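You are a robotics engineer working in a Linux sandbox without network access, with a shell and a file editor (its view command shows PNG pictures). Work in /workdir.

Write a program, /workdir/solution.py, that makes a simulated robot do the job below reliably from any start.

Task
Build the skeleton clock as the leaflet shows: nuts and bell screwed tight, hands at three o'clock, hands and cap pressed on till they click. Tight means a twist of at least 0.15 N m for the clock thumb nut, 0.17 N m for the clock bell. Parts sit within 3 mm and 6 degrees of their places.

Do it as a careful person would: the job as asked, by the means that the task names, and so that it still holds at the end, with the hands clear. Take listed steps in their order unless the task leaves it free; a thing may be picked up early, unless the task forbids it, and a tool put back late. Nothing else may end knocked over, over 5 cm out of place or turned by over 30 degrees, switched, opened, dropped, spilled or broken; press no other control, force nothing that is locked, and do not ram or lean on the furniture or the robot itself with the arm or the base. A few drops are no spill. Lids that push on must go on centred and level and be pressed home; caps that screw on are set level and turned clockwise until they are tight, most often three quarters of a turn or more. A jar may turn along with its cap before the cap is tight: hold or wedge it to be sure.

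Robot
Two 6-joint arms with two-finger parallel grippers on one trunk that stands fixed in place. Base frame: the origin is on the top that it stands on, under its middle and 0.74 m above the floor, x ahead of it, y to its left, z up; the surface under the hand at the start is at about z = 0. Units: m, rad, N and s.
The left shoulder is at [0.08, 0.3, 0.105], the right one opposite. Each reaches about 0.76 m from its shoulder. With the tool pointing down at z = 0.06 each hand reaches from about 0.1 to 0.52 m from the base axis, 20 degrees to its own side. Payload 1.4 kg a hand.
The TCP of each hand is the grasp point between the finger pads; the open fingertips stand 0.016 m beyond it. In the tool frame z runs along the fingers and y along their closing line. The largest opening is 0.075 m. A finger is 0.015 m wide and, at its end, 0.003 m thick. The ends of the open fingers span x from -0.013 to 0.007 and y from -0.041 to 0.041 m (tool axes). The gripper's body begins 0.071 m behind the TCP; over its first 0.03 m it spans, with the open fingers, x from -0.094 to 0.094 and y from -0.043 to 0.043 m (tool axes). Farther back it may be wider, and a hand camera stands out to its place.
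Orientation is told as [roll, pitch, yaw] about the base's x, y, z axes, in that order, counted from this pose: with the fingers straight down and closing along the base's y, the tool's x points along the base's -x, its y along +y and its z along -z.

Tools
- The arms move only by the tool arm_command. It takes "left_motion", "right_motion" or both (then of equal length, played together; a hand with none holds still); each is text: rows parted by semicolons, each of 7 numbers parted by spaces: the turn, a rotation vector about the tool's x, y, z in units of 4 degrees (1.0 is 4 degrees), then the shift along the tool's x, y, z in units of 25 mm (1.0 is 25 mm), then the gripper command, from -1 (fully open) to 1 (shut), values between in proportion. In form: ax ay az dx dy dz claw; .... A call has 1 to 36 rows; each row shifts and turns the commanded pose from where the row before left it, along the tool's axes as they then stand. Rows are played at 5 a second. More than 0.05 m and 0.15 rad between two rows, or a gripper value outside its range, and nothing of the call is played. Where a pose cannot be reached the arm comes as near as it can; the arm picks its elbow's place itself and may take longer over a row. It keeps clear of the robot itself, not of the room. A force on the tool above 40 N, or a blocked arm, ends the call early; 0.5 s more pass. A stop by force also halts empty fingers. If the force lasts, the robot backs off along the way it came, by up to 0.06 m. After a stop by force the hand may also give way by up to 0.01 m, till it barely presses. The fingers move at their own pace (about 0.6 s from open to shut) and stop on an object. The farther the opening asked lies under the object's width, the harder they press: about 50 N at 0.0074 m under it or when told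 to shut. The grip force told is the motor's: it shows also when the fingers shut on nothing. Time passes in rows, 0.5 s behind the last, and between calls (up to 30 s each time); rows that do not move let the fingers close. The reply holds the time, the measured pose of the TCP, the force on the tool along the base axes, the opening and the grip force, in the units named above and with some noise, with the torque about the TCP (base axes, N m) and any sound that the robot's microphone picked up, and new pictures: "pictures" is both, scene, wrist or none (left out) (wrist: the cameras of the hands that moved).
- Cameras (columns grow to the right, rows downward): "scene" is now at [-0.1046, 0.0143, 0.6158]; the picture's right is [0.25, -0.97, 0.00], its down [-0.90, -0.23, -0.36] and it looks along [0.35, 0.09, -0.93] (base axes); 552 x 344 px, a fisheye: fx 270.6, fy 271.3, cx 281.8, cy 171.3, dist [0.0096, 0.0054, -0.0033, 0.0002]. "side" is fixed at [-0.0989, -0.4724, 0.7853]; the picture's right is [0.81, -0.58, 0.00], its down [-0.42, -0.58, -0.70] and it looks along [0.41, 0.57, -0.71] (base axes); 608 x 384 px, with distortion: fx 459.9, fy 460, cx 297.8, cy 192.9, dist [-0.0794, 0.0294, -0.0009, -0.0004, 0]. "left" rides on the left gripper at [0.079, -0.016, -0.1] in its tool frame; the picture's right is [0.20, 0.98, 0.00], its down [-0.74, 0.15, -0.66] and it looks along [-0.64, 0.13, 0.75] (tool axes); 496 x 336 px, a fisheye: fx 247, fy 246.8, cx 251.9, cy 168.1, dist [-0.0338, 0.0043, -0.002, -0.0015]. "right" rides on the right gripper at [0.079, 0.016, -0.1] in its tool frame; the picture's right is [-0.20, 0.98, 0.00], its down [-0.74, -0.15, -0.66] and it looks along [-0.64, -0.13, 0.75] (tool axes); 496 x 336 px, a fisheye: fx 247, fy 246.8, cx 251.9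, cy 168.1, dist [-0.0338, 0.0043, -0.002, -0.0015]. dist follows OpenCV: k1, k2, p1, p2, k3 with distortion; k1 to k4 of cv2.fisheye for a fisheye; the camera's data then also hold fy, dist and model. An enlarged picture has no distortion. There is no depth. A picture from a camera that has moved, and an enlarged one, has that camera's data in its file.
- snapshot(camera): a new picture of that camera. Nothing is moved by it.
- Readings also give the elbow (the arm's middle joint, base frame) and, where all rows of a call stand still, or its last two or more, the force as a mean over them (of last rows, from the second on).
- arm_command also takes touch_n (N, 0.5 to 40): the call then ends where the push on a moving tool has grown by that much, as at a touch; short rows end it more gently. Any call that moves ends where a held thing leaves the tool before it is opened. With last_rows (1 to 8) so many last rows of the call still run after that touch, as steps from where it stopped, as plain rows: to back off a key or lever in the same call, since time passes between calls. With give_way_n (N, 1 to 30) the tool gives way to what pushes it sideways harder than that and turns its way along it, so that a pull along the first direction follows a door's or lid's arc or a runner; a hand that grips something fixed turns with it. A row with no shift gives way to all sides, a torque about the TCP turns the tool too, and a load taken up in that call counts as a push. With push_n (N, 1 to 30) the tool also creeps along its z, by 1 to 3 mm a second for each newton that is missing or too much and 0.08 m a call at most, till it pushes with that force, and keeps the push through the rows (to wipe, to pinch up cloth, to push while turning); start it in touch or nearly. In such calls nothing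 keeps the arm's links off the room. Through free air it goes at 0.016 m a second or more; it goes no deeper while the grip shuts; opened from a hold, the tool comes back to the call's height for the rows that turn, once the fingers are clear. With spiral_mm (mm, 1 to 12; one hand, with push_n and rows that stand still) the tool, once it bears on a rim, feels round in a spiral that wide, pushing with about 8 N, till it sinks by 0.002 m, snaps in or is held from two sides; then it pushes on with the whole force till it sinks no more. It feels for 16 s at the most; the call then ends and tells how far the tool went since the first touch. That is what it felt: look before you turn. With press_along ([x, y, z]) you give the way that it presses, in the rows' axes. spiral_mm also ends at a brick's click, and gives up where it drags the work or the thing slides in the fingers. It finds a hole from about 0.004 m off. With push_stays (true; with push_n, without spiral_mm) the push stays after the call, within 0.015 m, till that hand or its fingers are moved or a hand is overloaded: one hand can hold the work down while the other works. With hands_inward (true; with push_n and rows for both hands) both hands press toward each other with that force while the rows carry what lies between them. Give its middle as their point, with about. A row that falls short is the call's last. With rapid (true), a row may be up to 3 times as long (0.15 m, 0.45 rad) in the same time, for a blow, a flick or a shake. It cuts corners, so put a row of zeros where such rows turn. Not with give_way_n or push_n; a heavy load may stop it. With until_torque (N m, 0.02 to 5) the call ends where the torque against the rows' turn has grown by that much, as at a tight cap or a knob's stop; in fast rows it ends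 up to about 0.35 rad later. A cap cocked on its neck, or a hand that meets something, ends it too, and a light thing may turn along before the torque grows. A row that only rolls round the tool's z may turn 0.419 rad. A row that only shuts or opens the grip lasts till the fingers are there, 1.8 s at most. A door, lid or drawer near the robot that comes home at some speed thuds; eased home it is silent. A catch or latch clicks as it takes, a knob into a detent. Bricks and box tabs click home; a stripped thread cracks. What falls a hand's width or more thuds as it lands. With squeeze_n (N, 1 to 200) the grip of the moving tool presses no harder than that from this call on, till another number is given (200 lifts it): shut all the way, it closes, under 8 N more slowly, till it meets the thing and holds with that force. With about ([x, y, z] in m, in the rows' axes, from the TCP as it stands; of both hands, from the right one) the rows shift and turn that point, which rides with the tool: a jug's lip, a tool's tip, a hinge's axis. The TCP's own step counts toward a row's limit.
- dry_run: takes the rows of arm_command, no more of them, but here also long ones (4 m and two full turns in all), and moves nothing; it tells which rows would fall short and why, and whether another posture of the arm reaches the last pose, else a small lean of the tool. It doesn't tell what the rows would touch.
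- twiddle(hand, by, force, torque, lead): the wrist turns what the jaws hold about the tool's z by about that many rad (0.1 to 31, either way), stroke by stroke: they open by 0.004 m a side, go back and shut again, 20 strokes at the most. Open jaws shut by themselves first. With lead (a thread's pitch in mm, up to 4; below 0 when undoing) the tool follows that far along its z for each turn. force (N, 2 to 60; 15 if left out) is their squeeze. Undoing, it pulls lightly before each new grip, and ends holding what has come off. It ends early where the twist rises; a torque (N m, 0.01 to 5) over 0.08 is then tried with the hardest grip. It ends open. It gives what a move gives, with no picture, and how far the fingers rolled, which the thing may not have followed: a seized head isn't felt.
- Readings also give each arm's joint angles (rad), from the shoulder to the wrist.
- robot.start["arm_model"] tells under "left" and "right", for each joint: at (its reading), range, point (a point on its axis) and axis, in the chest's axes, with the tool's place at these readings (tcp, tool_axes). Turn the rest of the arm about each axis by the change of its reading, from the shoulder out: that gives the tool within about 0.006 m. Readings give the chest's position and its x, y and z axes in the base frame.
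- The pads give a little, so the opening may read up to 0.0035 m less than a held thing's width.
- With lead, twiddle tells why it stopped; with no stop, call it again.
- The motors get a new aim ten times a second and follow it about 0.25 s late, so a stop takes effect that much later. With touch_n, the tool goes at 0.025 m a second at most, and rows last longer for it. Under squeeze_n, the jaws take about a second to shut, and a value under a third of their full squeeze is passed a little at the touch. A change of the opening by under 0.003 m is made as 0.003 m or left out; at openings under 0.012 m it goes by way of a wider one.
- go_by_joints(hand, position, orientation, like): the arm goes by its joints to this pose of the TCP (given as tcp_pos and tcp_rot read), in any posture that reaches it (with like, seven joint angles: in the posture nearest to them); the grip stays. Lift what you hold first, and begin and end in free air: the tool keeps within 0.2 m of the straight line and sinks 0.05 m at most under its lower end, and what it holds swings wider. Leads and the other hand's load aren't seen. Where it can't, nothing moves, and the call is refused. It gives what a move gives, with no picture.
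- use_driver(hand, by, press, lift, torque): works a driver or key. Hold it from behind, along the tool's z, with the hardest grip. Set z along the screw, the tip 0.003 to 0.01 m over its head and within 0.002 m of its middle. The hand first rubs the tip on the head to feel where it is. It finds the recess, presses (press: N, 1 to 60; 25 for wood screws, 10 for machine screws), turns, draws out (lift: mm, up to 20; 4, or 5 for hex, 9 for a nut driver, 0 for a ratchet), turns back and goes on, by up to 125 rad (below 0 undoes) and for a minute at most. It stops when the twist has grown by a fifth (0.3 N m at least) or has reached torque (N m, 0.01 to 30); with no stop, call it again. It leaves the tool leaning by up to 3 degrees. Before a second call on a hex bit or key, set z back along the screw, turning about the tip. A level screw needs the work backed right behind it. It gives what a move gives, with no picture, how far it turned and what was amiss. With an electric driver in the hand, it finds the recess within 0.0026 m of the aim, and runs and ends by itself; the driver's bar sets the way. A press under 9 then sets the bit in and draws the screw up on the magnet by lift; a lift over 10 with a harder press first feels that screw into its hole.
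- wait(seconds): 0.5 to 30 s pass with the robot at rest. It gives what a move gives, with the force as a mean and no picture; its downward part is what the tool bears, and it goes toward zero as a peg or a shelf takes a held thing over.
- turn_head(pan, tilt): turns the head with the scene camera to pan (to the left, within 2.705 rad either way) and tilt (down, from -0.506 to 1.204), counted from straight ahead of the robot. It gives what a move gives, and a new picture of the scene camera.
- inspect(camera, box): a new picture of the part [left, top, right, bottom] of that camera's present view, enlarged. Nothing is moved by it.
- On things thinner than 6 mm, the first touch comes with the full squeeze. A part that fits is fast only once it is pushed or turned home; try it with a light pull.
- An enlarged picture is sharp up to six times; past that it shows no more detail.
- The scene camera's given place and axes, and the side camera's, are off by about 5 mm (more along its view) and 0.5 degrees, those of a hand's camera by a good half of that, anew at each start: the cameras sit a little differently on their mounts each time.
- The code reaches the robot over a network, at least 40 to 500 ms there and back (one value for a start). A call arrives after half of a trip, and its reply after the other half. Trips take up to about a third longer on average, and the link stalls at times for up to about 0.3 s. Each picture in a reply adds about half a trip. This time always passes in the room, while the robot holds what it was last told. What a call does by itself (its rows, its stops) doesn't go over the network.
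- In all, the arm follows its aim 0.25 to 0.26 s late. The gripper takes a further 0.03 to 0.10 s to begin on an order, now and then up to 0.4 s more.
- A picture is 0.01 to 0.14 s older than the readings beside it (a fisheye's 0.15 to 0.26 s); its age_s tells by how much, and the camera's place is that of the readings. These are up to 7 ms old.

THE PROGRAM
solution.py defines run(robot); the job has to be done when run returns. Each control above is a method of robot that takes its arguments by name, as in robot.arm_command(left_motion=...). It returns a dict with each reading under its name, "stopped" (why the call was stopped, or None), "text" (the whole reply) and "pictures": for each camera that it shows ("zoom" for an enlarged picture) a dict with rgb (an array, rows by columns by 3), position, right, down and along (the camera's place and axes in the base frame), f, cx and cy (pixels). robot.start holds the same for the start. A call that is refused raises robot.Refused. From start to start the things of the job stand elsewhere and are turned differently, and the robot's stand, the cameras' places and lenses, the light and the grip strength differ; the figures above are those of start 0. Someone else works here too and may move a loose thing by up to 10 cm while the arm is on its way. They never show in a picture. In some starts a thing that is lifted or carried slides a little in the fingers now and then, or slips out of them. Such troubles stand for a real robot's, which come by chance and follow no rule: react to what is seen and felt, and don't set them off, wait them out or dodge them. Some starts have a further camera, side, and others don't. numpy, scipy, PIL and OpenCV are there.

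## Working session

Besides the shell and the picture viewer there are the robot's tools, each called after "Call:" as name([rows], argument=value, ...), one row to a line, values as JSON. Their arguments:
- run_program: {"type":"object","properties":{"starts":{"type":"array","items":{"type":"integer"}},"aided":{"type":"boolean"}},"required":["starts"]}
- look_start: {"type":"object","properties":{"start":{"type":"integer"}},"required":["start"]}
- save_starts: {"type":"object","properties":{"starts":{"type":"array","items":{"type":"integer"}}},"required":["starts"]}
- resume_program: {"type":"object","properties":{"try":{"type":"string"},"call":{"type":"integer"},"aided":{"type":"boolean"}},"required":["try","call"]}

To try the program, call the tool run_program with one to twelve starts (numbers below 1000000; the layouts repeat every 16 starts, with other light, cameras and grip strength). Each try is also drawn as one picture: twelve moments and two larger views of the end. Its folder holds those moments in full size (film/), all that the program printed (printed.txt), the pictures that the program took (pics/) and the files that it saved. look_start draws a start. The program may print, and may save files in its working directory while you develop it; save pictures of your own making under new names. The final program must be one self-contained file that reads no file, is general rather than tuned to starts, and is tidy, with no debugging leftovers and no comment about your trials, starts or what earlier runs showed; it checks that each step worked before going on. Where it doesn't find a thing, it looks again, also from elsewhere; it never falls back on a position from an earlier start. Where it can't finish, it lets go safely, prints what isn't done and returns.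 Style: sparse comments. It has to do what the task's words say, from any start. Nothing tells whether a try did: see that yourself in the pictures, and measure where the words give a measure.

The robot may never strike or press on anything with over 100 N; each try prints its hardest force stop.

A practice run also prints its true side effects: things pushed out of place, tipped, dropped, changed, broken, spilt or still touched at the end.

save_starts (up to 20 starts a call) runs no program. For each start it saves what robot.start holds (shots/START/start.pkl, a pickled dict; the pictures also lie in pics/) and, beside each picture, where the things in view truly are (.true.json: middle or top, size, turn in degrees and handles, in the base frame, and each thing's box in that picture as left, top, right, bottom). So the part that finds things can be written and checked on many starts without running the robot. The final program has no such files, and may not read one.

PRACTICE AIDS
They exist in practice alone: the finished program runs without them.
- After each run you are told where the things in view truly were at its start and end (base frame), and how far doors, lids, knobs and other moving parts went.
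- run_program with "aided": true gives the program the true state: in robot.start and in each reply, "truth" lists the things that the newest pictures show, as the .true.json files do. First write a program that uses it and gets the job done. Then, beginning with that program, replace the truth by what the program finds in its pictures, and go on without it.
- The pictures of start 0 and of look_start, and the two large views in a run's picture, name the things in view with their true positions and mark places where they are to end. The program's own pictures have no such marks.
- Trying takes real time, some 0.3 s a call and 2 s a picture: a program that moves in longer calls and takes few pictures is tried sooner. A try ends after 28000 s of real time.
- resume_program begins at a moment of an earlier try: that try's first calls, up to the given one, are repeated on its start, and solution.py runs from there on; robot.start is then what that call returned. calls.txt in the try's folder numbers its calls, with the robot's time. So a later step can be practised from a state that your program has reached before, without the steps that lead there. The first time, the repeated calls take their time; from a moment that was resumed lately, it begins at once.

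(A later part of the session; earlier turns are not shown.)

```bash
cd /workdir && cat src/e_arm.py src/f_bench.py
```

```text
# ---------------------------------------------------------------- arms

def shot_pose(shot):
    return axes_pose(1000 * np.array(shot['position']), shot['right'], shot['down'], shot['along'])


def enlarge(robot, camera, lens, spot, radius):
    """An enlarged shot of a ball around spot, which is given in the fisheye camera's axes."""
    off = np.hypot(spot[0], spot[1]) + 1e-9
    angle = np.arctan2(off, spot[2])
    angle *= 1 + sum(k * angle ** (2 * i + 2) for i, k in enumerate(lens['dist']))
    middle = np.array([lens['cx'], lens['cy']]) + lens['f'] * angle * spot[:2] / off
    size = np.array(lens['rgb'].shape[1::-1])
    half = int(np.clip(lens['f'] * np.arctan2(radius, norm(spot)), size[0] / 12, size[1] / 2))
    x, y = (int(k) for k in np.clip(middle, half, size - half))
    return robot.inspect(camera=camera, box=[x - half, y - half, x + half, y + half])['pictures']['zoom']


class Arm:
    """One arm with its hand camera. Poses are true ones: the readings, corrected by what the camera has shown."""
    JOINTS = [0, 1, 3, 4, 5, 6]
    DOUBT = np.r_[.015, .02, .03, .05, .05, .03, .005, .015, .02, .01, 3, 3, 3, .006, .006, .006]

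    def __init__(self, robot, side):
        self.robot, self.side = robot, side
        start = robot.start
        model, chest = start['arm_model'][side], 1000 * np.array(start['chest position'])
        self.zero, self.limits, points, axes = (np.array(model[k])[self.JOINTS] for k in ('at', 'range', 'point', 'axis'))
        self.points, self.axes = 1000 * points + chest, axes / norm(axes, axis=1)[:, None]
        self.rest = axes_pose(1000 * np.array(model['tcp']) + chest, *model['tool_axes'])
        self.errors = np.zeros(len(self.DOUBT))
        self.claw, self.grey, self.clicked, self.fingertips = -1., None, False, (-1., None)
        self.take(start)
        self.aim = self.reading
        self.lens = start['pictures'][side]
        self.mount = inv(self.reading) @ shot_pose(self.lens)

    def take(self, reply):
        def get(name):
            return np.array(reply[f'{self.side}_{name}'])

        roll, pitch, yaw = get('tcp_rot')
        self.reply, self.q, self.gap = reply, get('joint angles')[self.JOINTS], 1000 * float(get('finger_gap'))
        self.force = np.array(reply.get(f'{self.side}_mean force', get('contact_force')))
        self.torque = get('wrist_torque')
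        self.clicked |= any(sound in str(reply.get('heard')) for sound in ('snap', 'click'))
        self.note(at(*1000 * get('tcp_pos'), yaw) @ pose(turn=(0, pitch, 0)) @ pose(turn=(roll, 0, 0)) @ DOWN)
        return reply

    def note(self, reading):
        self.reading = reading
        self.q = self.solve(reading, self.q, true=False, margin=-.1)[0]

    def chain(self, q):
        M, points, axes = np.eye(4), np.zeros((6, 3)), np.zeros((6, 3))
        for i, angle in enumerate(q - self.zero):
            points[i], axes[i] = M[:3, :3] @ self.points[i] + M[:3, 3], M[:3, :3] @ self.axes[i]
            joint = pose(turn=self.axes[i] * angle)
            joint[:3, 3] = self.points[i] - joint[:3, :3] @ self.points[i]
            M = M @ joint
        return M @ self.rest, points, axes

    def true_chain(self, q):
        """The chain with the joints' offsets and their sag under the hand's weight."""
        M, points, axes = self.chain(q)
        lever = (M[:3, 3] + 3 * points[5]) / 4 - points[1:5]
        load = (axes[1:5, 1] * lever[:, 0] - axes[1:5, 0] * lever[:, 1]) / 300
        return self.chain(q + self.errors[:6] + np.r_[0, self.errors[6:10] * load, 0])

    def solve(self, goal, q=None, true=True, margin=.04, stiff=200.):
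        """The joint readings that come nearest to goal and the miss; stiff weighs a radian in mm."""
        low, high = self.limits[:, 0] + margin, self.limits[:, 1] - margin
        if q is None:
            bearing = self.bearing(goal[:3, 3])
            q = np.array([-bearing, .4, 1.3, 1.2, np.pi / 2, wrap(heading_of(goal) - bearing)])
        q = np.clip(q, low, high)
        for _ in range(30):
            M, points, axes = self.true_chain(q) if true else self.chain(q)
            miss = np.r_[goal[:3, 3] - M[:3, 3], stiff * turn_of(goal @ inv(M))]
            slopes = np.vstack([np.cross(axes, M[:3, 3] - points).T, stiff * axes.T])
            pull = slopes.T @ miss
            slopes[:, (q <= low) & (pull < 0) | (q >= high) & (pull > 0)] = 0
            change = np.linalg.solve(slopes.T @ slopes + 4 * np.eye(6), slopes.T @ miss)
            q = np.clip(q + change / max(1, abs(change).max() / .4), low, high)
            if abs(change).max() < 5e-5:
                break
        return q, norm(miss)

    def bearing(self, point):
        return np.arctan2(point[1] - self.points[0, 1], point[0] - self.points[0, 0])

    def radius(self, point):
        return norm(np.asarray(point)[:2] - self.points[0, :2])

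    @property
    def tool(self):
        return self.true_chain(self.q)[0]

    @property
    def eye(self):
        """The camera's pose in tool axes."""
        return self.mount @ pose(self.errors[10:13], self.errors[13:])

    def look(self, point, radius, screens=()):
        spot = carry(inv(self.tool @ self.eye), point)
        shot = enlarge(self.robot, self.side, self.lens, spot, radius)
        self.note(shot_pose(shot) @ inv(self.mount))
        tool = self.tool
        picture = Picture(shot, tool @ self.eye, [(Gripper(self.gap), tool), *screens])
        if self.grey is not None:
            picture.grey = self.grey
        return picture

    def row(self, step=np.eye(4)):
        return ' '.join(f'{k:.4f}' for k in np.r_[turn_of(step) / deg(4), step[:3, 3] / 25, self.claw])

    def send(self, rows, **options):
        """Plays the rows; gives the reason if they were stopped."""
        for i in range(0, len(rows), 36):
            motion = {f'{self.side}_motion': '; '.join(rows[i:i + 36])}
            try:
                reply = self.take(self.robot.arm_command(**motion, **options))
            except self.robot.Refused as refusal:
                raise Trouble(f'a move was refused: {refusal}')
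            stopped = reply['stopped'] or 'out of reach' in reply['text'] and 'a pose is out of reach'
            if stopped:
                self.aim = self.reading
                return stopped
        return None

    def rows(self, poses, pace, swing=.13):
        steps = [inv(A) @ B for A, B in zip(poses, poses[1:])]
        costs = np.cumsum([0] + [max(norm(s[:3, 3]) / pace, norm(turn_of(s)) / swing, 1e-6) for s in steps])
        rows, last = [], poses[0]
        for cost in np.linspace(0, costs[-1], int(np.ceil(costs[-1])) + 1)[1:]:
            i = min(np.searchsorted(costs, cost), len(steps)) - 1
            share = (cost - costs[i]) / (costs[i + 1] - costs[i])
            now = poses[i] @ pose(share * steps[i][:3, 3], share * turn_of(steps[i]))
            rows.append(self.row(inv(last) @ now))
            last = now
        return rows

    def follow(self, *legs, pace=40., fine=True, **options):
        """Goes through each leg's joint readings; a fine move keeps the motors' aim as far ahead as it now is."""
        first = last = self.reading if fine else self.aim
        rows = []
        for leg in filter(len, legs):
            poses = [last] + [self.chain(q)[0] for q in leg]
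            rows += self.rows(poses, pace) + [self.row()]
            last = poses[-1]
        self.aim = self.aim @ inv(first) @ last
        return self.send(rows + [self.row()] * (1 if pace < 20 else 4), **options)

    def move(self, *goals, **options):
        """Straight on through the goals."""
        path = [self.q]
        for goal in goals:
            q, miss = self.solve(goal, path[-1], margin=.005)
            if miss > 2:
                raise Trouble('a pose is out of reach')
            path.append(q)
        return self.follow(path[1:], **options)

    def approach(self, goal):
        """Comes down to goal with every joint moving one set way, so that their friction always leaves the same error."""
        q, miss = self.solve(goal, self.q, margin=.005)
        if miss > 2:
            raise Trouble('a pose is out of reach')
        self.follow([np.clip(q + (.02, -.022, -.028, .025, .028, .035), *self.limits.T)], [q], pace=5)

    def settle(self, goal, within=.7, tries=3):
        for _ in range(tries):
            miss = twist(inv(self.tool) @ goal)
            if norm(miss[:3]) < within and norm(miss[3:]) < within / 100:
                break
            self.move(goal, pace=15)

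    def feel(self, goal, force=8., within=1.2):
        """Goes slowly to goal, unless something is in the way; gives the way that is left."""
        way = goal[:3, 3] - self.tool[:3, 3]
        left, stalls = norm(way), 0
        way = way / left
        while left > within and stalls < 2:
            stopped = self.move(goal, pace=5, touch_n=force)
            before, left = left, (goal[:3, 3] - self.tool[:3, 3]) @ way
            stalls += (1 + bool(stopped)) * (left > before - .8)
        return left

    def relax(self):
        """Takes the strain out of the arm."""
        step, self.aim = inv(self.aim) @ self.reading, self.reading
        if norm(step[:3, 3]) > 1.5:
            self.send([self.row(step)])

    def column(self, start, q, height):
        """Joint readings on the way straight up from start, leaning only where the arm has to."""
        path = [q]
        rise = height - carry(start, (0, 0, TIP))[2]
        for by in np.linspace(0, rise, int(max(rise, 0) / 15) + 2)[1:] if rise > 1 else ():
            path.append(self.solve(raised(start, by), path[-1], stiff=15.)[0])
        return path

    def route(self, goal, rise, drop, tuck=None):
        """Up till the fingertips are at rise, across (if asked, drawn in to the radius tuck) and down from drop."""
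        up, down = self.column(self.tool, self.q, rise), self.column(goal, self.solve(goal)[0], drop)[::-1]
        stops = [up[-1], down[0]]
        if tuck:
            inward = -np.sign(self.points[0, 1])
            ways = [inward * min(inward * self.bearing(self.chain(q)[0][:3, 3]), 1.2) for q in stops]
            stops[1:1] = [self.solve(self.posture(way, tuck, max(rise, drop)), stiff=15.)[0] for way in ways]
        across = [q for a, b in zip(stops, stops[1:]) for q in np.linspace(a, b, int(abs(a - b).max() / .05) + 2)[1:]]
        return up[1:], across, down[1:]

    def elbow_room(self, q, cloud=np.zeros((0, 3))):
        """How far the hand keeps from the robot's body, and the wrist from the head's mast and the cloud."""
        tool, points, axes = self.chain(q)
        foot = points[0] * (1, 1, 0)
        rods = ((foot, foot + 110 * UP, 48), (points[1], points[2], 16), (60 * UP, (-130, 0, 480), 18), (20 * UP, 21 * UP, 51))
        lines = np.vstack([np.linspace(a, b, 20) for a, b, _ in rods])
        hand = Gripper(60).distance(carry(inv(tool), lines)) - np.repeat([rod[2] for rod in rods], 20)
        wrist = np.array([points[3], points[4], points[4] + 60 * axes[4]])
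        return min(hand.min(), cdist(wrist, lines[40:60]).min() - 78, cdist(wrist, cloud[cloud[:, 2] > 60]).min(initial=99) - 42)

    def allows(self, path):
        """Whether the robot would follow these joint readings; near its own body it is asked."""
        if min(map(self.elbow_room, path)) > 25:
            return True
        poses = [self.aim] + [self.chain(q)[0] for q in path[::-(len(path) // 30 + 1)][::-1]]
        rows = '; '.join(self.row(inv(A) @ B) for A, B in zip(poses, poses[1:]))
        return 'every row is in reach' in self.robot.dry_run(**{f'{self.side}_motion': rows})['text']

    def posture(self, bearing, radius, height):
        return tool_at(carry(at(*self.points[0, :2], height, bearing), (radius, 0, 0)), bearing)

    def ease(self, cloud, *goals):
        """How comfortably the arm goes through the goals; below zero, it can't."""
        q, ease = None, 1.
        for goal in goals:
            if goal[2, 2] > -.4 or self.radius(goal[:3, 3]) > 740:
                return -1.
            q, miss = self.solve(goal, q, margin=.07)
            if miss > .3:
                return -1.
            slack = np.minimum(q - self.limits[:, 0], self.limits[:, 1] - q).min()
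            ease = min(ease, slack / .3, self.elbow_room(q, cloud) / 25, 2 - 1.8 * abs(q[4] - np.pi / 2))
        return ease

    def open(self, gap):
        self.claw = float(np.clip(1 - gap / 37.5, -1, 1))
        return self.send([self.row()] * 2)

    def shut(self, squeeze=200):
        self.claw = 1.
        return self.send([self.row()] * 3, squeeze_n=squeeze)

    def see_fingers(self):
        """Finds the middle between the open fingertips in the camera's axes."""
        self.take(self.robot.wait(seconds=1))
        self.mount = inv(self.reading) @ shot_pose(self.robot.snapshot(camera=self.side)['pictures'][self.side])
        picture, shape = self.look(carry(self.tool, (6, 0, 5)), 56), fingers_shape(self.gap)
        picture.camera, picture.screens = self.mount, []
        starts = best_places(picture, shape, [at(0, 0, z) for z in range(-10, 11, 2)], grid((0, 0), 10, .75), .75, 6, 2)
        fit = best_of(Fit(shape, M, [picture], (4, 4, 4, .005, .005, .005), 1) for _, M in starts)
        if fit.score > self.fingertips[0]:
            self.fingertips = fit.score, carry(inv(self.mount) @ fit.pose, (0, 0, TIP))

    def adjust(self, sights, place):
        """Fits the arm's errors and the level thing's place to sights: joint readings and the thing's pose in the camera."""
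        def misses(x):
            self.errors = x[4:] * self.DOUBT
            thing = place @ at(x[0], x[1], x[2], x[3] / 100)
            rows = [x[4:], x[:4] / (8, 8, .5, 3)]
            for q, seen in sights:
                tool = self.true_chain(q)[0]
                rows.append(twist(inv(tool) @ thing @ inv(seen) @ inv(self.eye)) / (.6, .6, .6, .003, .003, .003))
            rows.append((carry(self.eye, self.fingertips[1]) - (0, 0, TIP)) / .25)
            return np.concatenate(rows)

        x = least_squares(misses, np.r_[np.zeros(4), self.errors / self.DOUBT], loss='soft_l1', f_scale=3, max_nfev=25).x
        self.spread = np.sqrt(np.mean(misses(x)[len(x):] ** 2))
        return place @ at(x[0], x[1], x[2], x[3] / 100)


# ---------------------------------------------------------------- the bench

SHEET = np.array([(.56 * z, y, z) for z in range(0, 270, 12) for y in range(-216, 217, 12)], float)
KITS = Shape().block(-122, 18, 440, 470, 0, 20).block(-110, 30, 470, 640, 0, 80)
KITS.block(-105, -15, -500, -420, 0, 45).block(-130, 0, -590, -510, 0, 130)


def neighbours():
    """The other kits on the bench and their leaflets, as they stand round the clock's base."""
    sheets = [carry(M, SHEET) for M in (at(5, -669), at(365, -600, 0, np.pi), at(235, 795))]
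    return np.vstack([KITS.skin(), *sheets]) - DECK * UP


class Bench:
    """What is known to stand on the bench, and moves that keep clear of it."""

    def __init__(self, robot):
        self.robot = robot
        self.left, self.right = Arm(robot, 'left'), Arm(robot, 'right')
        self.clock, self.base, self.leaflet = base_shape(), None, None
        self.things, self.ghosts, self.kits = [], [], neighbours()

    def idle(self, arm):
        """The other arm, and where it waits while this one works."""
        other, bearing = (self.right, .1) if arm is self.left else (self.left, .9)
        return other, other.posture(bearing, 190, 165)

    def cloud(self, arm, but=None, now=False):
        """Points on everything that the arm's hand must not touch, with the other arm as it is now or parked."""
        other, parked = self.idle(arm)
        body = Shape().rod(48, 0, 50).rod(105, 130, 450, *(other.tool if now else parked)[:2, 3])
        body.rod(40, 0, 60, *arm.points[0, :2]).rod(45, 0, 140, *other.points[0, :2])
        things = [carry(thing.place, thing.part.skin) for thing in self.things if thing is not but and thing.score > .55]
        kits = carry(self.base, self.kits)
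        if but is not None and but.cramped:
            kits = kits[norm(kits - but.middle, axis=1) > but.part.radius + 30 * but.cramped]
        return np.vstack([body.skin(), carry(self.leaflet, SHEET), carry(self.base, self.clock.skin()), kits, *things])

    @staticmethod
    def room(tool, gap, cloud, load=None):
        """How far the hand, and a load given as points in tool axes, keep from the cloud and the top."""
        gripper = Gripper(gap)
        near = carry(inv(tool), cloud)
        near = near[(abs(near - (0, 0, -100)) < (130, 130, 180)).all(1)]
        room = min(gripper.distance(near).min(initial=50), gripper.lowest(tool))
        return room if load is None else min(room, cKDTree(load).query(near, distance_upper_bound=50)[0].min(initial=50))

    def go(self, arm, goal, load=None, but=None, then=()):
        """Takes the hand to goal by the first way that has room enough; then are poses that have to follow."""
        cloud, ways = self.cloud(arm, but, True), []
        hang = 0 if load is None else max(carry(goal, UP * TIP)[2] - carry(goal, load)[:, 2].min(), 0)
        onward = [arm.solve(M)[0] for M in then]
        for rise, drop, tuck in ((75, 75, None), (75, 130, None), (130, 75, None), (130, 130, None), (135, 135, 300), (130, 75, 280), (75, 130, 280),
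                                 (150, 150, 200), (75, 75, 260), (130, 0, 240), (0, 130, 240), (0, 0, None)):
            legs = arm.route(goal, rise + hang, drop + hang, tuck)
            path = [arm.q, *sum(legs, [])]
            rooms = [min(self.room(arm.true_chain(q)[0], arm.gap, cloud, load), arm.elbow_room(q, cloud) + 10) for q in path]
            steps = np.arange(len(rooms))
            want = np.minimum(np.minimum(rooms[0] + 2 * steps, rooms[-1] + 2 * steps[::-1]) - 3, 15)
            lack = (want - rooms).max()
            if lack <= 0 and arm.allows(path + onward):
                break
            if 0 < lack < 12:
                ways.append((lack, legs, path))
        else:
            legs = next((legs for _, legs, path in sorted(ways, key=lambda way: way[0]) if arm.allows(path + onward)), None)
            if legs is None:
                raise Trouble('there is no clear way')
        stopped = arm.follow(*legs, fine=False)
        if stopped:
            print('   STOP', (rise, drop, tuck), round(lack, 1), 'q', arm.q.round(2), 'elbow', arm.elbow_room(arm.q).round(), 'tip', carry(arm.tool, TIP * UP).round(), 'goal', arm.solve(goal)[0].round(2), 'least', round(min(map(arm.elbow_room, path))), [arm.reply[arm.side + '_elbow']])  #DBG
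            raise Trouble(stopped)

    def goes(self, *args, **options):
        try:
            self.go(*args, **options)
        except Trouble as trouble:
            print('   no go:', trouble)  #DBG
            return False
        return True

    def use(self, arm):
        """Parks the other arm."""
        other, parked = self.idle(arm)
        if apart(other.tool, parked) > 30:
            self.go(other, parked)

    def viewpoints(self, arm, point):
        """Poses from which point is seen from well above and clear of the fingers, each from another side."""
        cloud = self.cloud(arm)
        for turn in (0, .8, -.8, 1.5, -1.5):
            for aside, (height, lean) in product((0, .45, -.45), ((140, .1), (140, .25), (130, .45), (105, -.05), (75, -.35))):
                tool = tool_at((0, 0, height), arm.bearing(point) + turn, lean)
                camera = tool @ arm.eye
                ray = camera[:3, :3] @ (aside, -.36, 1)
                goal = at(*(point - camera[:3, 3] - ray * (point[2] - camera[2, 3]) / ray[2])[:2]) @ tool
                if arm.radius(goal[:3, 3]) > 160 and self.room(goal, arm.gap, cloud) > 20 and arm.ease(cloud, goal) > .2:
                    yield goal
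                    break

    def view(self, arm, point, radius, skip=0):
        self.use(arm)
        for goal in islice(self.viewpoints(arm, point), skip, None):
            if self.goes(arm, goal):
                return arm.look(point, radius)
        return None

    def overlook(self):
        """Finds the base, the leaflet and the front plate with the head's camera."""
        lens = self.robot.turn_head(pan=.2, tilt=.85)['pictures']['scene']

        def find(shape, middle, span, z, radius, step, turn):
            shot = enlarge(self.robot, 'scene', lens, carry(inv(shot_pose(lens)), middle), radius)
            picture = Picture(shot, shot_pose(shot))
            stances = [at(0, 0, z, yaw) for yaw in np.arange(-turn, turn + .01, .07)]
            places = best_places(picture, shape, stances, grid(middle, span, step), step, 4, 2.5 * step)
            fits = [Fit(shape, M, [picture], (10, 10, 3, .003, .003, .05), step) for _, M in places]
            return max(fits, key=lambda fit: fit.score)

        base = find(self.clock, (320, 150, 25), (90, 170), DECK, 260, 5, .42)
        leaflet = find(leaflet_shape(), carry(base.pose, (250, 0, 100)), (70, 160), 0, 330, 8, .14)
        plate = find(PLATE.shape, carry(base.pose, (90, -180, 0)), (100, 100), 12, 220, 5, .42)
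        self.base, self.leaflet = level(base.pose, DECK), level(leaflet.pose, 0)
        self.things.append(Thing(PLATE, level(plate.pose, 12), plate.score))
        return base.score, leaflet.score, plate.score

    def calibrate(self, arm, shape, place):
        """Learns the arm's errors from views of a big level thing; gives that thing's place."""
        self.use(arm)
        arm.see_fingers()
        sights, cloud = [], self.cloud(arm)
        for x, y, turn, lean in ((0, 0, 0, .1), (0, 0, 1.1, 0), (-10, 20, -1.6, 0), (30, 0, -.8, .45), (-40, 0, .6, -.25),
                                 (-10, 40, -.9, -.1), (50, 10, .7, .3), (0, -40, 1.5, .1), (-30, -20, -.3, .3)):
            heading = arm.bearing(place[:3, 3])
            goal = tool_at(carry(at(*place[:2, 3], 140, heading), (x, y, 0)), heading + turn, lean)
            goal = arm.true_chain(arm.solve(goal, stiff=15., margin=.08)[0])[0]
            if self.room(goal, arm.gap, cloud) < 18 or arm.ease(cloud, goal) < 0 or not self.goes(arm, goal):
                continue
            if arm.fingertips[0] < .87:
                arm.see_fingers()
            picture = arm.look(carry(place, (10, 0, 0)), 135)
            starts = [place]
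            if len(sights) < 3:
                spots = grid(place[:2, 3], 45, 3)
                stances = [at(0, 0, place[2, 3] + z, yaw_of(place) + a) for a in (-.06, 0, .06) for z in (-10, 0, 10)]
                starts += [M for _, M in best_places(picture, shape, stances, spots, 3, 3)]
            loose = (15, 15, 15, .08, .08, .08)
            fit = max((Fit(shape, M, [picture], loose, 5) for M in starts), key=lambda fit: fit.score)
            fit = Fit(shape, fit.pose, [picture], loose, 1)
            if fit.score > .5:
                sights.append((arm.q, inv(picture.camera) @ fit.pose))
                place = arm.adjust(sights, place)
        if len(sights) < 4:
            raise Trouble(f'the {arm.side} camera does not make out the kit')
        return place

    def cells(self, arm):
        """The spots round the base that are this arm's to search, ring by ring."""
        spots = []
        for ring, radius in enumerate(range(125, 680, 103)):
            for bearing in np.linspace(-2.2, 2.2, int(4.4 * radius / 115) + 2)[::(-1) ** ring]:
                spot = carry(at(*arm.points[0, :2], 15, bearing), (radius, 0, 0))
                u, v, _ = carry(inv(self.base), spot)
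                behind, aside, _ = carry(inv(self.leaflet), spot)
                taken = abs(v) < 40 and -40 < u < 130 or behind > 20 and abs(aside) < 190 or v < -430 or v > 440 and -90 < u < 20
                mine = (spot[1] > 10) == (arm is self.left)
                if mine and not taken and np.hypot(u, v) < 500 and -30 < spot[0] < 700 and norm(spot[:2]) > 50:
                    spots.append(spot)
        return spots

    def tiles(self, arm, spots, skip=0):
        for spot in spots:
            picture = self.view(arm, spot, 105, skip)
            if picture:
                yield spot, picture

    def notice(self, tiles, parts, tipped=False, span=90):
        """Adds what the tiles show of these parts to the known things."""
        for part in parts:
            stances = part.stances(tipped)
            for spot, picture in tiles:
                for thing in sightings(picture, part, spot, span, stances):
                    known = any(thing.resembles(ghost) for ghost in self.ghosts)
                    if self.on_bench(thing.middle) and (thing.score > .78 or not known):
                        self.things.append(thing)
        self.things = sift(self.things)

    def on_bench(self, point):
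        """Whether the point is clear of the clock, the leaflets and the other kits."""
        u, v, _ = carry(inv(self.base), point)
        behind, aside, up = carry(inv(self.leaflet), point)
        taken = [(-92, -84, 168, 84), (-130, 435, 25, 900), (-900, 560, 900, 900), (-110, -900, -5, -420),
                 (-900, -900, 900, -470), (220, -900, 900, -390)]
        return not (behind > .56 * up - 4 and abs(aside) < 225 or any(a < u < c and b < v < d for a, b, c, d in taken))

    def loose(self, part, least=0.):
        return sorted((thing for thing in self.things if thing.part is part and thing.score > least), key=lambda thing: -thing.score)

    def survey(self):
        """Calibrates both arms and looks over the whole bench."""
        self.overlook()
        plate, before = self.things[0], self.base
        self.base = self.calibrate(self.left, self.clock, before)
        self.leaflet, plate.place = (self.base @ inv(before) @ M for M in (self.leaflet, plate.place))
        pictures = list(filter(None, (self.view(self.left, carry(self.leaflet, (15, y, 25)), 130) for y in (190, -190))))
        fit = max((Fit(leaflet_shape(), self.leaflet, pictures, (12, 12, 1, .01, .02, .04), 4, start=self.leaflet @ at(*spot))
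                   for spot in grid((0, 0), 10, 10)), key=lambda fit: fit.score)
        if fit.score > .6:
            self.leaflet = level(fit.pose, 0)
        picture = self.view(self.left, plate.middle, 140)
        if picture:
            plate.place = level(Fit(PLATE.shape, plate.place, [picture], (10, 10, 3, .01, .01, .05), 5).pose)
        tiles = []
        for arm in self.left, self.right:
            if arm is self.right:
                self.calibrate(arm, PLATE.shape, plate.place)
            seen = list(self.tiles(arm, self.cells(arm)))
            arm.grey = np.median([picture.grey for _, picture in seen], 0)
            for _, picture in seen:
                picture.grey = arm.grey
            self.notice(seen, LOOSE)
            tiles += seen
        self.notice(tiles, [part for part in LOOSE if len(self.loose(part, .62)) < part.count], tipped=True)
```

```bash
cd /workdir && cat src/g_hands.py
```

```text
# ---------------------------------------------------------------- picking and placing

LEANS = (.1, .25, -.05, .4, -.2, .55, -.4, .7, -.6, .85, -.8, -.95, 1.)
WAYS = circle(24)


def backed(tool, by):
    """The tool drawn back by so much, as nearly upward as it can without a finger brushing what is between them."""
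    way = UP - tool[:3, 1] * tool[2, 1]
    return at(*by * way / norm(way)) @ tool


def turned_like(M, other):
    """M, turned about its own z to be nearest to the other."""
    R = M[:3, :3].T @ other[:3, :3]
    return M @ at(0, 0, 0, np.arctan2(R[1, 0] - R[0, 1], R[0, 0] + R[1, 1]))


class Handler(Bench):
    """Finds, picks up and sets down parts. While a part is held, hold is its pose in tool axes."""
    holder = held = hold = None

    def forget(self, thing):
        self.things = [other for other in self.things if other is not thing]

    def reject(self, arm, thing):
        """Gives up a sighting that did not hold good, and looks round its spot."""
        self.forget(thing)
        self.ghosts.append(thing)
        self.seek(arm, thing.part, thing.middle)

    def find(self, part):
        """The likeliest loose part of that kind; if none is known, the bench is searched again."""
        for skip, arm in product((1, 2, 0), (self.left, self.right)):
            if self.loose(part, .6):
                break
            print(f'Searching for the {part.name}.')
            tiles = []
            for tile in self.tiles(arm, self.cells(arm), skip):
                tiles.append(tile)
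                self.notice([tile], [part])
                if self.loose(part, .7):
                    break
            else:
                self.notice(tiles, [part], tipped=True)
        if not self.loose(part, .5):
            raise Lost(f'the {part.name} is not to be found')
        sure = self.loose(part, .68)[:part.count]
        return min(sure, key=lambda thing: self.left.radius(thing.middle)) if sure else self.loose(part)[0]

    def seek(self, arm, part, middle):
        """Looks round a spot for a part that has moved."""
        known = len(self.loose(part, .65))
        spots = [middle, *(middle + (70 * np.cos(way), 70 * np.sin(way), 0) for way in circle(4))]
        tiles = []
        for spot in spots:
            picture = self.view(arm, spot, 130)
            if picture:
                tiles.append((spot, picture))
                for tipped in False, True:
                    self.notice(tiles[-1:], [part], tipped, 115)
                    if len(self.loose(part, .65)) > known:
                        return

    def locate(self, arm, thing, span):
        """Looks closely at a thing and corrects its place; tells whether it is there."""
        part, before = thing.part, thing.place
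        picture = arm.look(thing.middle, max(part.radius, part.height / 2) + span + 6)
        loose = part.doubt(span, 4, .08)
        fits = [Fit(part.shape, before, [picture], loose, 2)]
        if span > 5 or fits[0].score < .6:
            stances = [at(0, 0, z) @ at(*-before[:2, 3]) @ before for z in range(-9, 10, 3)]
            for _, M in best_places(picture, part.rough, stances, grid(before[:2, 3], max(span, 8), 1.5), 1.5, 5, 4):
                fits.append(Fit(part.shape, M, [picture], loose, 1.5))
        fit = max(fits, key=lambda fit: fit.score * min(fit.count, 60))
        if tilt_of(fit.pose) < .05:
            fit = Fit(part.shape, level(fit.pose), [picture], part.doubt(2, 3, .004), .7)
        dbg('locate', picture, part, fit, before)  #DBG
        if fit.score < .52:
            return False
        place = twelve_ahead(picture, fit.pose) if part is DIAL else fit.pose
        thing.place, thing.eye = place if part.keyed else turned_like(place, before), picture.camera[:3, 3]
        self.things = [other for other in self.things if other is thing or other.part is PLATE
                       or norm(other.middle - thing.middle) > min(part.radius, 12) + min(other.part.radius, 12) - 4]
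        return True

    def merit(self, arm, tool, gap, rise, cloud):
        """How good it is to come down on this pose from rise above it: 1 at best, not above 0 if it can't be done."""
        if -tool[2, 2] < .45 or Gripper(gap).lowest(tool) < 4:
            return -1.
        poses = [backed(tool, by) for by in (rise, rise / 2, 0)]
        room = min(self.room(M, gap, cloud) for M in poses)
        if room < 1:
            return -1.
        heading = wrap(heading_of(tool) - arm.bearing(tool[:3, 3]))
        return -1. if abs(heading) > 2.3 else min(arm.ease(cloud, poses[2], poses[0]), room / 5) * (1 - .04 * abs(heading))

    def plan(self, arm, thing, target, rise, free, leans=LEANS, liking=lambda goal: 1.):
        """The best (merit, grasp, goal) to take the thing to target; if free, the goal may be turned any way."""
        part, cloud, best = thing.part, self.cloud(arm, thing), (0., None, None)
        first = np.arctan2(thing.place[2, 1], thing.place[2, 0]) if tilt_of(thing.place) > .05 else 0
        ways = [np.pi / 2, -np.pi / 2] if part is PLATE else first + WAYS
        for lean in leans:
            worth = 1 - .35 * abs(lean - .1)
            if best[0] > worth - .12:
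                break
            grasps = [part.grasp(way, lean) for way in ways]
            takes = [self.merit(arm, thing.place @ grasp, part.width + 12, part.height - part.grip + 12, cloud)
                     * (.6 < abs(thing.place @ grasp)[2, 2] or abs(thing.place @ grasp)[2, 1] < .2)
                     * all(norm(turn_of(inv(bar) @ thing.place @ grasp)) > .4 for bar in thing.barred) for grasp in grasps]
            if max(takes) <= 0:
                continue
            puts = [self.merit(arm, target @ grasp, part.width + 7, rise, cloud) if free or take > 0 else 0
                    for take, grasp in zip(takes, grasps)]
            for i, turn in product(range(len(ways)), range(len(ways)) if free else (0,)):
                put, goal = puts[(i + turn) % len(ways)], target @ at(0, 0, 0, WAYS[turn])
                merit = worth * (min(takes[i], put) + .1 * (takes[i] + put)) / 1.2
                if min(takes[i], put) > .05 and merit > best[0] and merit * liking(goal) > best[0]:
                    best = merit * liking(goal), grasps[i], goal
        return best

    def pick(self, arm, thing, grasp):
        """Takes the thing up; if it is not as planned, notes what was seen and gives up."""
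        part, planned = thing.part, thing.place
        clear = part.height - part.grip
        self.use(arm)
        arm.open(min(part.width + 13, 75))
        thing.barred.append(planned @ grasp)
        self.go(arm, backed(planned @ grasp, clear + 22), then=[planned @ grasp], but=thing)
        for span, rise in (20, clear + 6), (4, clear + 3):
            if not self.locate(arm, thing, span):
                self.reject(arm, thing)
                raise Trouble(f'the {part.name} is not where it was')
            if norm(turn_of(inv(planned) @ thing.place)) > .15 or apart(planned, thing.place) > 15:
                thing.barred.pop()
                raise Trouble(f'the {part.name} lies otherwise than it seemed')
            arm.settle(backed(thing.place @ grasp, rise), 1.)
        if arm.feel(thing.place @ grasp) > 2.5:
            st(arm, 'blocked')  #DBG
            arm.move(backed(arm.tool, clear + 10), pace=15)
            raise Trouble(f'something is in the way by the {part.name}')
        self.locate(arm, thing, 2)
        arm.settle(thing.place @ grasp, 1.5, 1)
        arm.shut()
        st(arm, 'shut')  #DBG
        if not -4 < arm.gap - part.width < 1.5:
            self.release(arm, part, clear + 10, 13)
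            raise Trouble(f'the fingers missed the {part.name}')
        self.forget(thing)
        self.holder, self.held, self.hold = arm, part, inv(arm.tool) @ thing.place
        self.hold[1, 3] -= carry(self.hold, UP * (part.grip + 4))[1]
        arm.follow(arm.column(arm.tool, arm.q, carry(arm.tool, TIP * UP)[2] + 30)[1:], pace=12)
        self.check_hold(arm, part)

    def check_hold(self, arm, part, picture=None):
        """Measures how the part sits in the fingers."""
        if arm.gap < part.width - 5:
            raise Trouble(f'the {part.name} has slipped from the fingers')
        guess = arm.tool @ self.hold
        picture = picture or arm.look(carry(guess, UP * part.height / 2), max(part.radius, part.height / 2) + 10)
        fit = Fit(part.shape, guess, [picture], part.doubt(1.5, 1.5, .02), 1.5)
        if fit.score < .6:
            pivot = arm.tool @ at(0, 0, TIP - 4)
            starts = [pivot @ pose((x, 0, z), (0, turn, 0)) @ inv(pivot) @ guess
                      for x, z, turn in product((-3, 0, 3), (-3, 0, 3, 6), (-.3, -.15, 0, .15, .3))]
            other = max((Fit(part.shape, M, [picture], part.doubt(2, 2, .08), 1.5) for M in starts), key=lambda fit: fit.score)
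            fit = other if other.score > fit.score + .08 else fit
        dbg('hold', picture, part, fit, guess)  #DBG
        if fit.score > .4:
            ray, back = fit.pose[:3, 3] - picture.camera[:3, 3], (guess - fit.pose)[:3, 3]
            blur = (.02 + .25 * norm(ray) / picture.f) * norm(ray) / max(part.radius, part.height / 2)
            slide = .5 + norm(np.cross(back, ray)) / norm(ray)
            self.hold = inv(arm.tool) @ at(*ray * (back @ ray) / (ray @ ray) * blur ** 2 / (blur ** 2 + slide ** 2)) @ fit.pose

    def release(self, arm, part, rise, by=8):
        arm.relax()
        arm.open(min(part.width + by, 75))
        self.holder = self.hold = None
        arm.follow([arm.solve(backed(arm.tool, up), arm.q, stiff=60.)[0] for up in np.linspace(0, rise, 5)[1:]], pace=12)

    def recover(self):
        """After a failed try: stands a part that is still held on the bench, or looks for one that fell."""
        arm, part = self.holder, self.held
        if arm and arm.gap < part.width - 5:
            middle = carry(arm.tool @ self.hold, UP * part.height / 2)
            arm.open(60)
            self.holder = self.hold = None
            self.seek(arm, part, middle * (1, 1, 0) + 15 * UP)
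        elif arm:
            self.park_part(arm, part)
        elif self.left.claw > .5:
            self.left.open(self.left.gap + 13)

    def park_part(self, arm, part):
        cloud = self.cloud(arm)
        for spot in islice(self.free_spots(arm, Thing(part, arm.tool @ self.hold)), 8):
            goals = [at(*spot, way) for way in WAYS]
            merits = [self.merit(arm, goal @ inv(self.hold), part.width + 7, 15, cloud) for goal in goals]
            if max(merits) > .1:
                return self.set_down(arm, part, goals[np.argmax(merits)])
        raise Lost(f'there is no room to put the {part.name} down')

    def bring(self, arm, part, goal, rise):
        """Carries the held part to rise above goal."""
        self.go(arm, raised(goal, rise) @ inv(self.hold), carry(self.hold, part.skin), then=[goal @ inv(self.hold)])
        self.check_hold(arm, part)

    def set_down(self, arm, part, goal):
        self.bring(arm, part, goal, 14)
        arm.feel(raised(goal, -4) @ inv(self.hold), 5)
        st(arm, 'set down')  #DBG
        thing = Thing(part, arm.tool @ self.hold)
        self.things.append(thing)
        self.release(arm, part, part.height - part.grip + 20)
        if not self.locate(arm, thing, 8):
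            self.forget(thing)
            self.seek(arm, part, thing.middle)

    def free_spots(self, arm, thing):
        """Bare places on the bench that the arm and the left one reach, nearest to their liking first."""
        spots = grid((250, 150), (150, 400), 15)
        room = cKDTree(self.cloud(arm, thing)[:, :2]).query(spots[:, :2])[0] - max(thing.part.radius, 22)
        left, own = (np.array([some.radius(spot) for spot in spots]) for some in (self.left, arm))
        cost = np.maximum(abs(left - 290), abs(own - 290)) + .1 * norm(spots - self.base[:3, 3], axis=1) - 2 * np.minimum(room, 30)
        u, v, _ = carry(inv(self.base), spots).T
        cost[(abs(u - 40) < 140) & (abs(v - 245) < 160) | (abs(u - 85) < 115) & (abs(v + 170) < 70)] = np.inf
        cost[(room < 8) | (np.maximum(left, own) > 430) | (np.minimum(left, own) < 170)] = np.inf
        while np.isfinite(cost.min()):
            spot = spots[cost.argmin()]
            cost[norm(spots - spot, axis=1) < 25] = np.inf
            yield spot

    def is_bare(self, arm, spot, radius):
        picture = self.view(arm, spot, radius + 25)
        if not picture:
            return False
        points = grid(spot, radius, 2)
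        points = points[norm(points - spot, axis=1) < radius]
        points = points[picture.inside(points) & ~Gripper(arm.gap + 4).hides(carry(inv(arm.tool), points), arm.eye[:3, 3])]
        r, g, b = (picture.colours(points) / picture.grey).T
        light = r + g + b
        odd = (abs(r - b) > .09 * light) | (abs(np.log(light / np.median(light))) > .55)
        print('   bare', spot, len(points), odd.mean().round(3))  #DBG
        return len(points) > radius ** 2 / 3 and odd.mean() < .01

    def stage(self, thing, places, seat):
        """Stands the thing up on a bare spot from which the left hand can take it to its seat."""
        part = thing.part
        for arm in sorted((self.left, self.right), key=lambda arm: arm.radius(thing.middle)):
            for spot, thing.place in product(islice(self.free_spots(arm, thing), 8), places):
                best = yaw_of(seat) + self.left.bearing(spot) - self.left.bearing(seat[:3, 3])
                liking = (lambda goal: .65 + .35 * np.cos(yaw_of(goal) - best)) if part.keyed else lambda goal: 1.
                merit, grasp, goal = self.plan(arm, thing, at(*spot), 15, True, liking=liking)
                if merit and self.is_bare(arm, spot, max(part.radius + 8, 28)):
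                    self.pick(arm, thing, grasp)
                    return self.set_down(arm, part, goal)
        thing.cramped, thing.barred = thing.cramped + 1, []
        if thing.cramped > 2 or thing.score < .7:
            self.reject(self.left if thing.middle[1] > 0 else self.right, thing)
        raise Trouble(f'there is no way to take the {part.name}')
```

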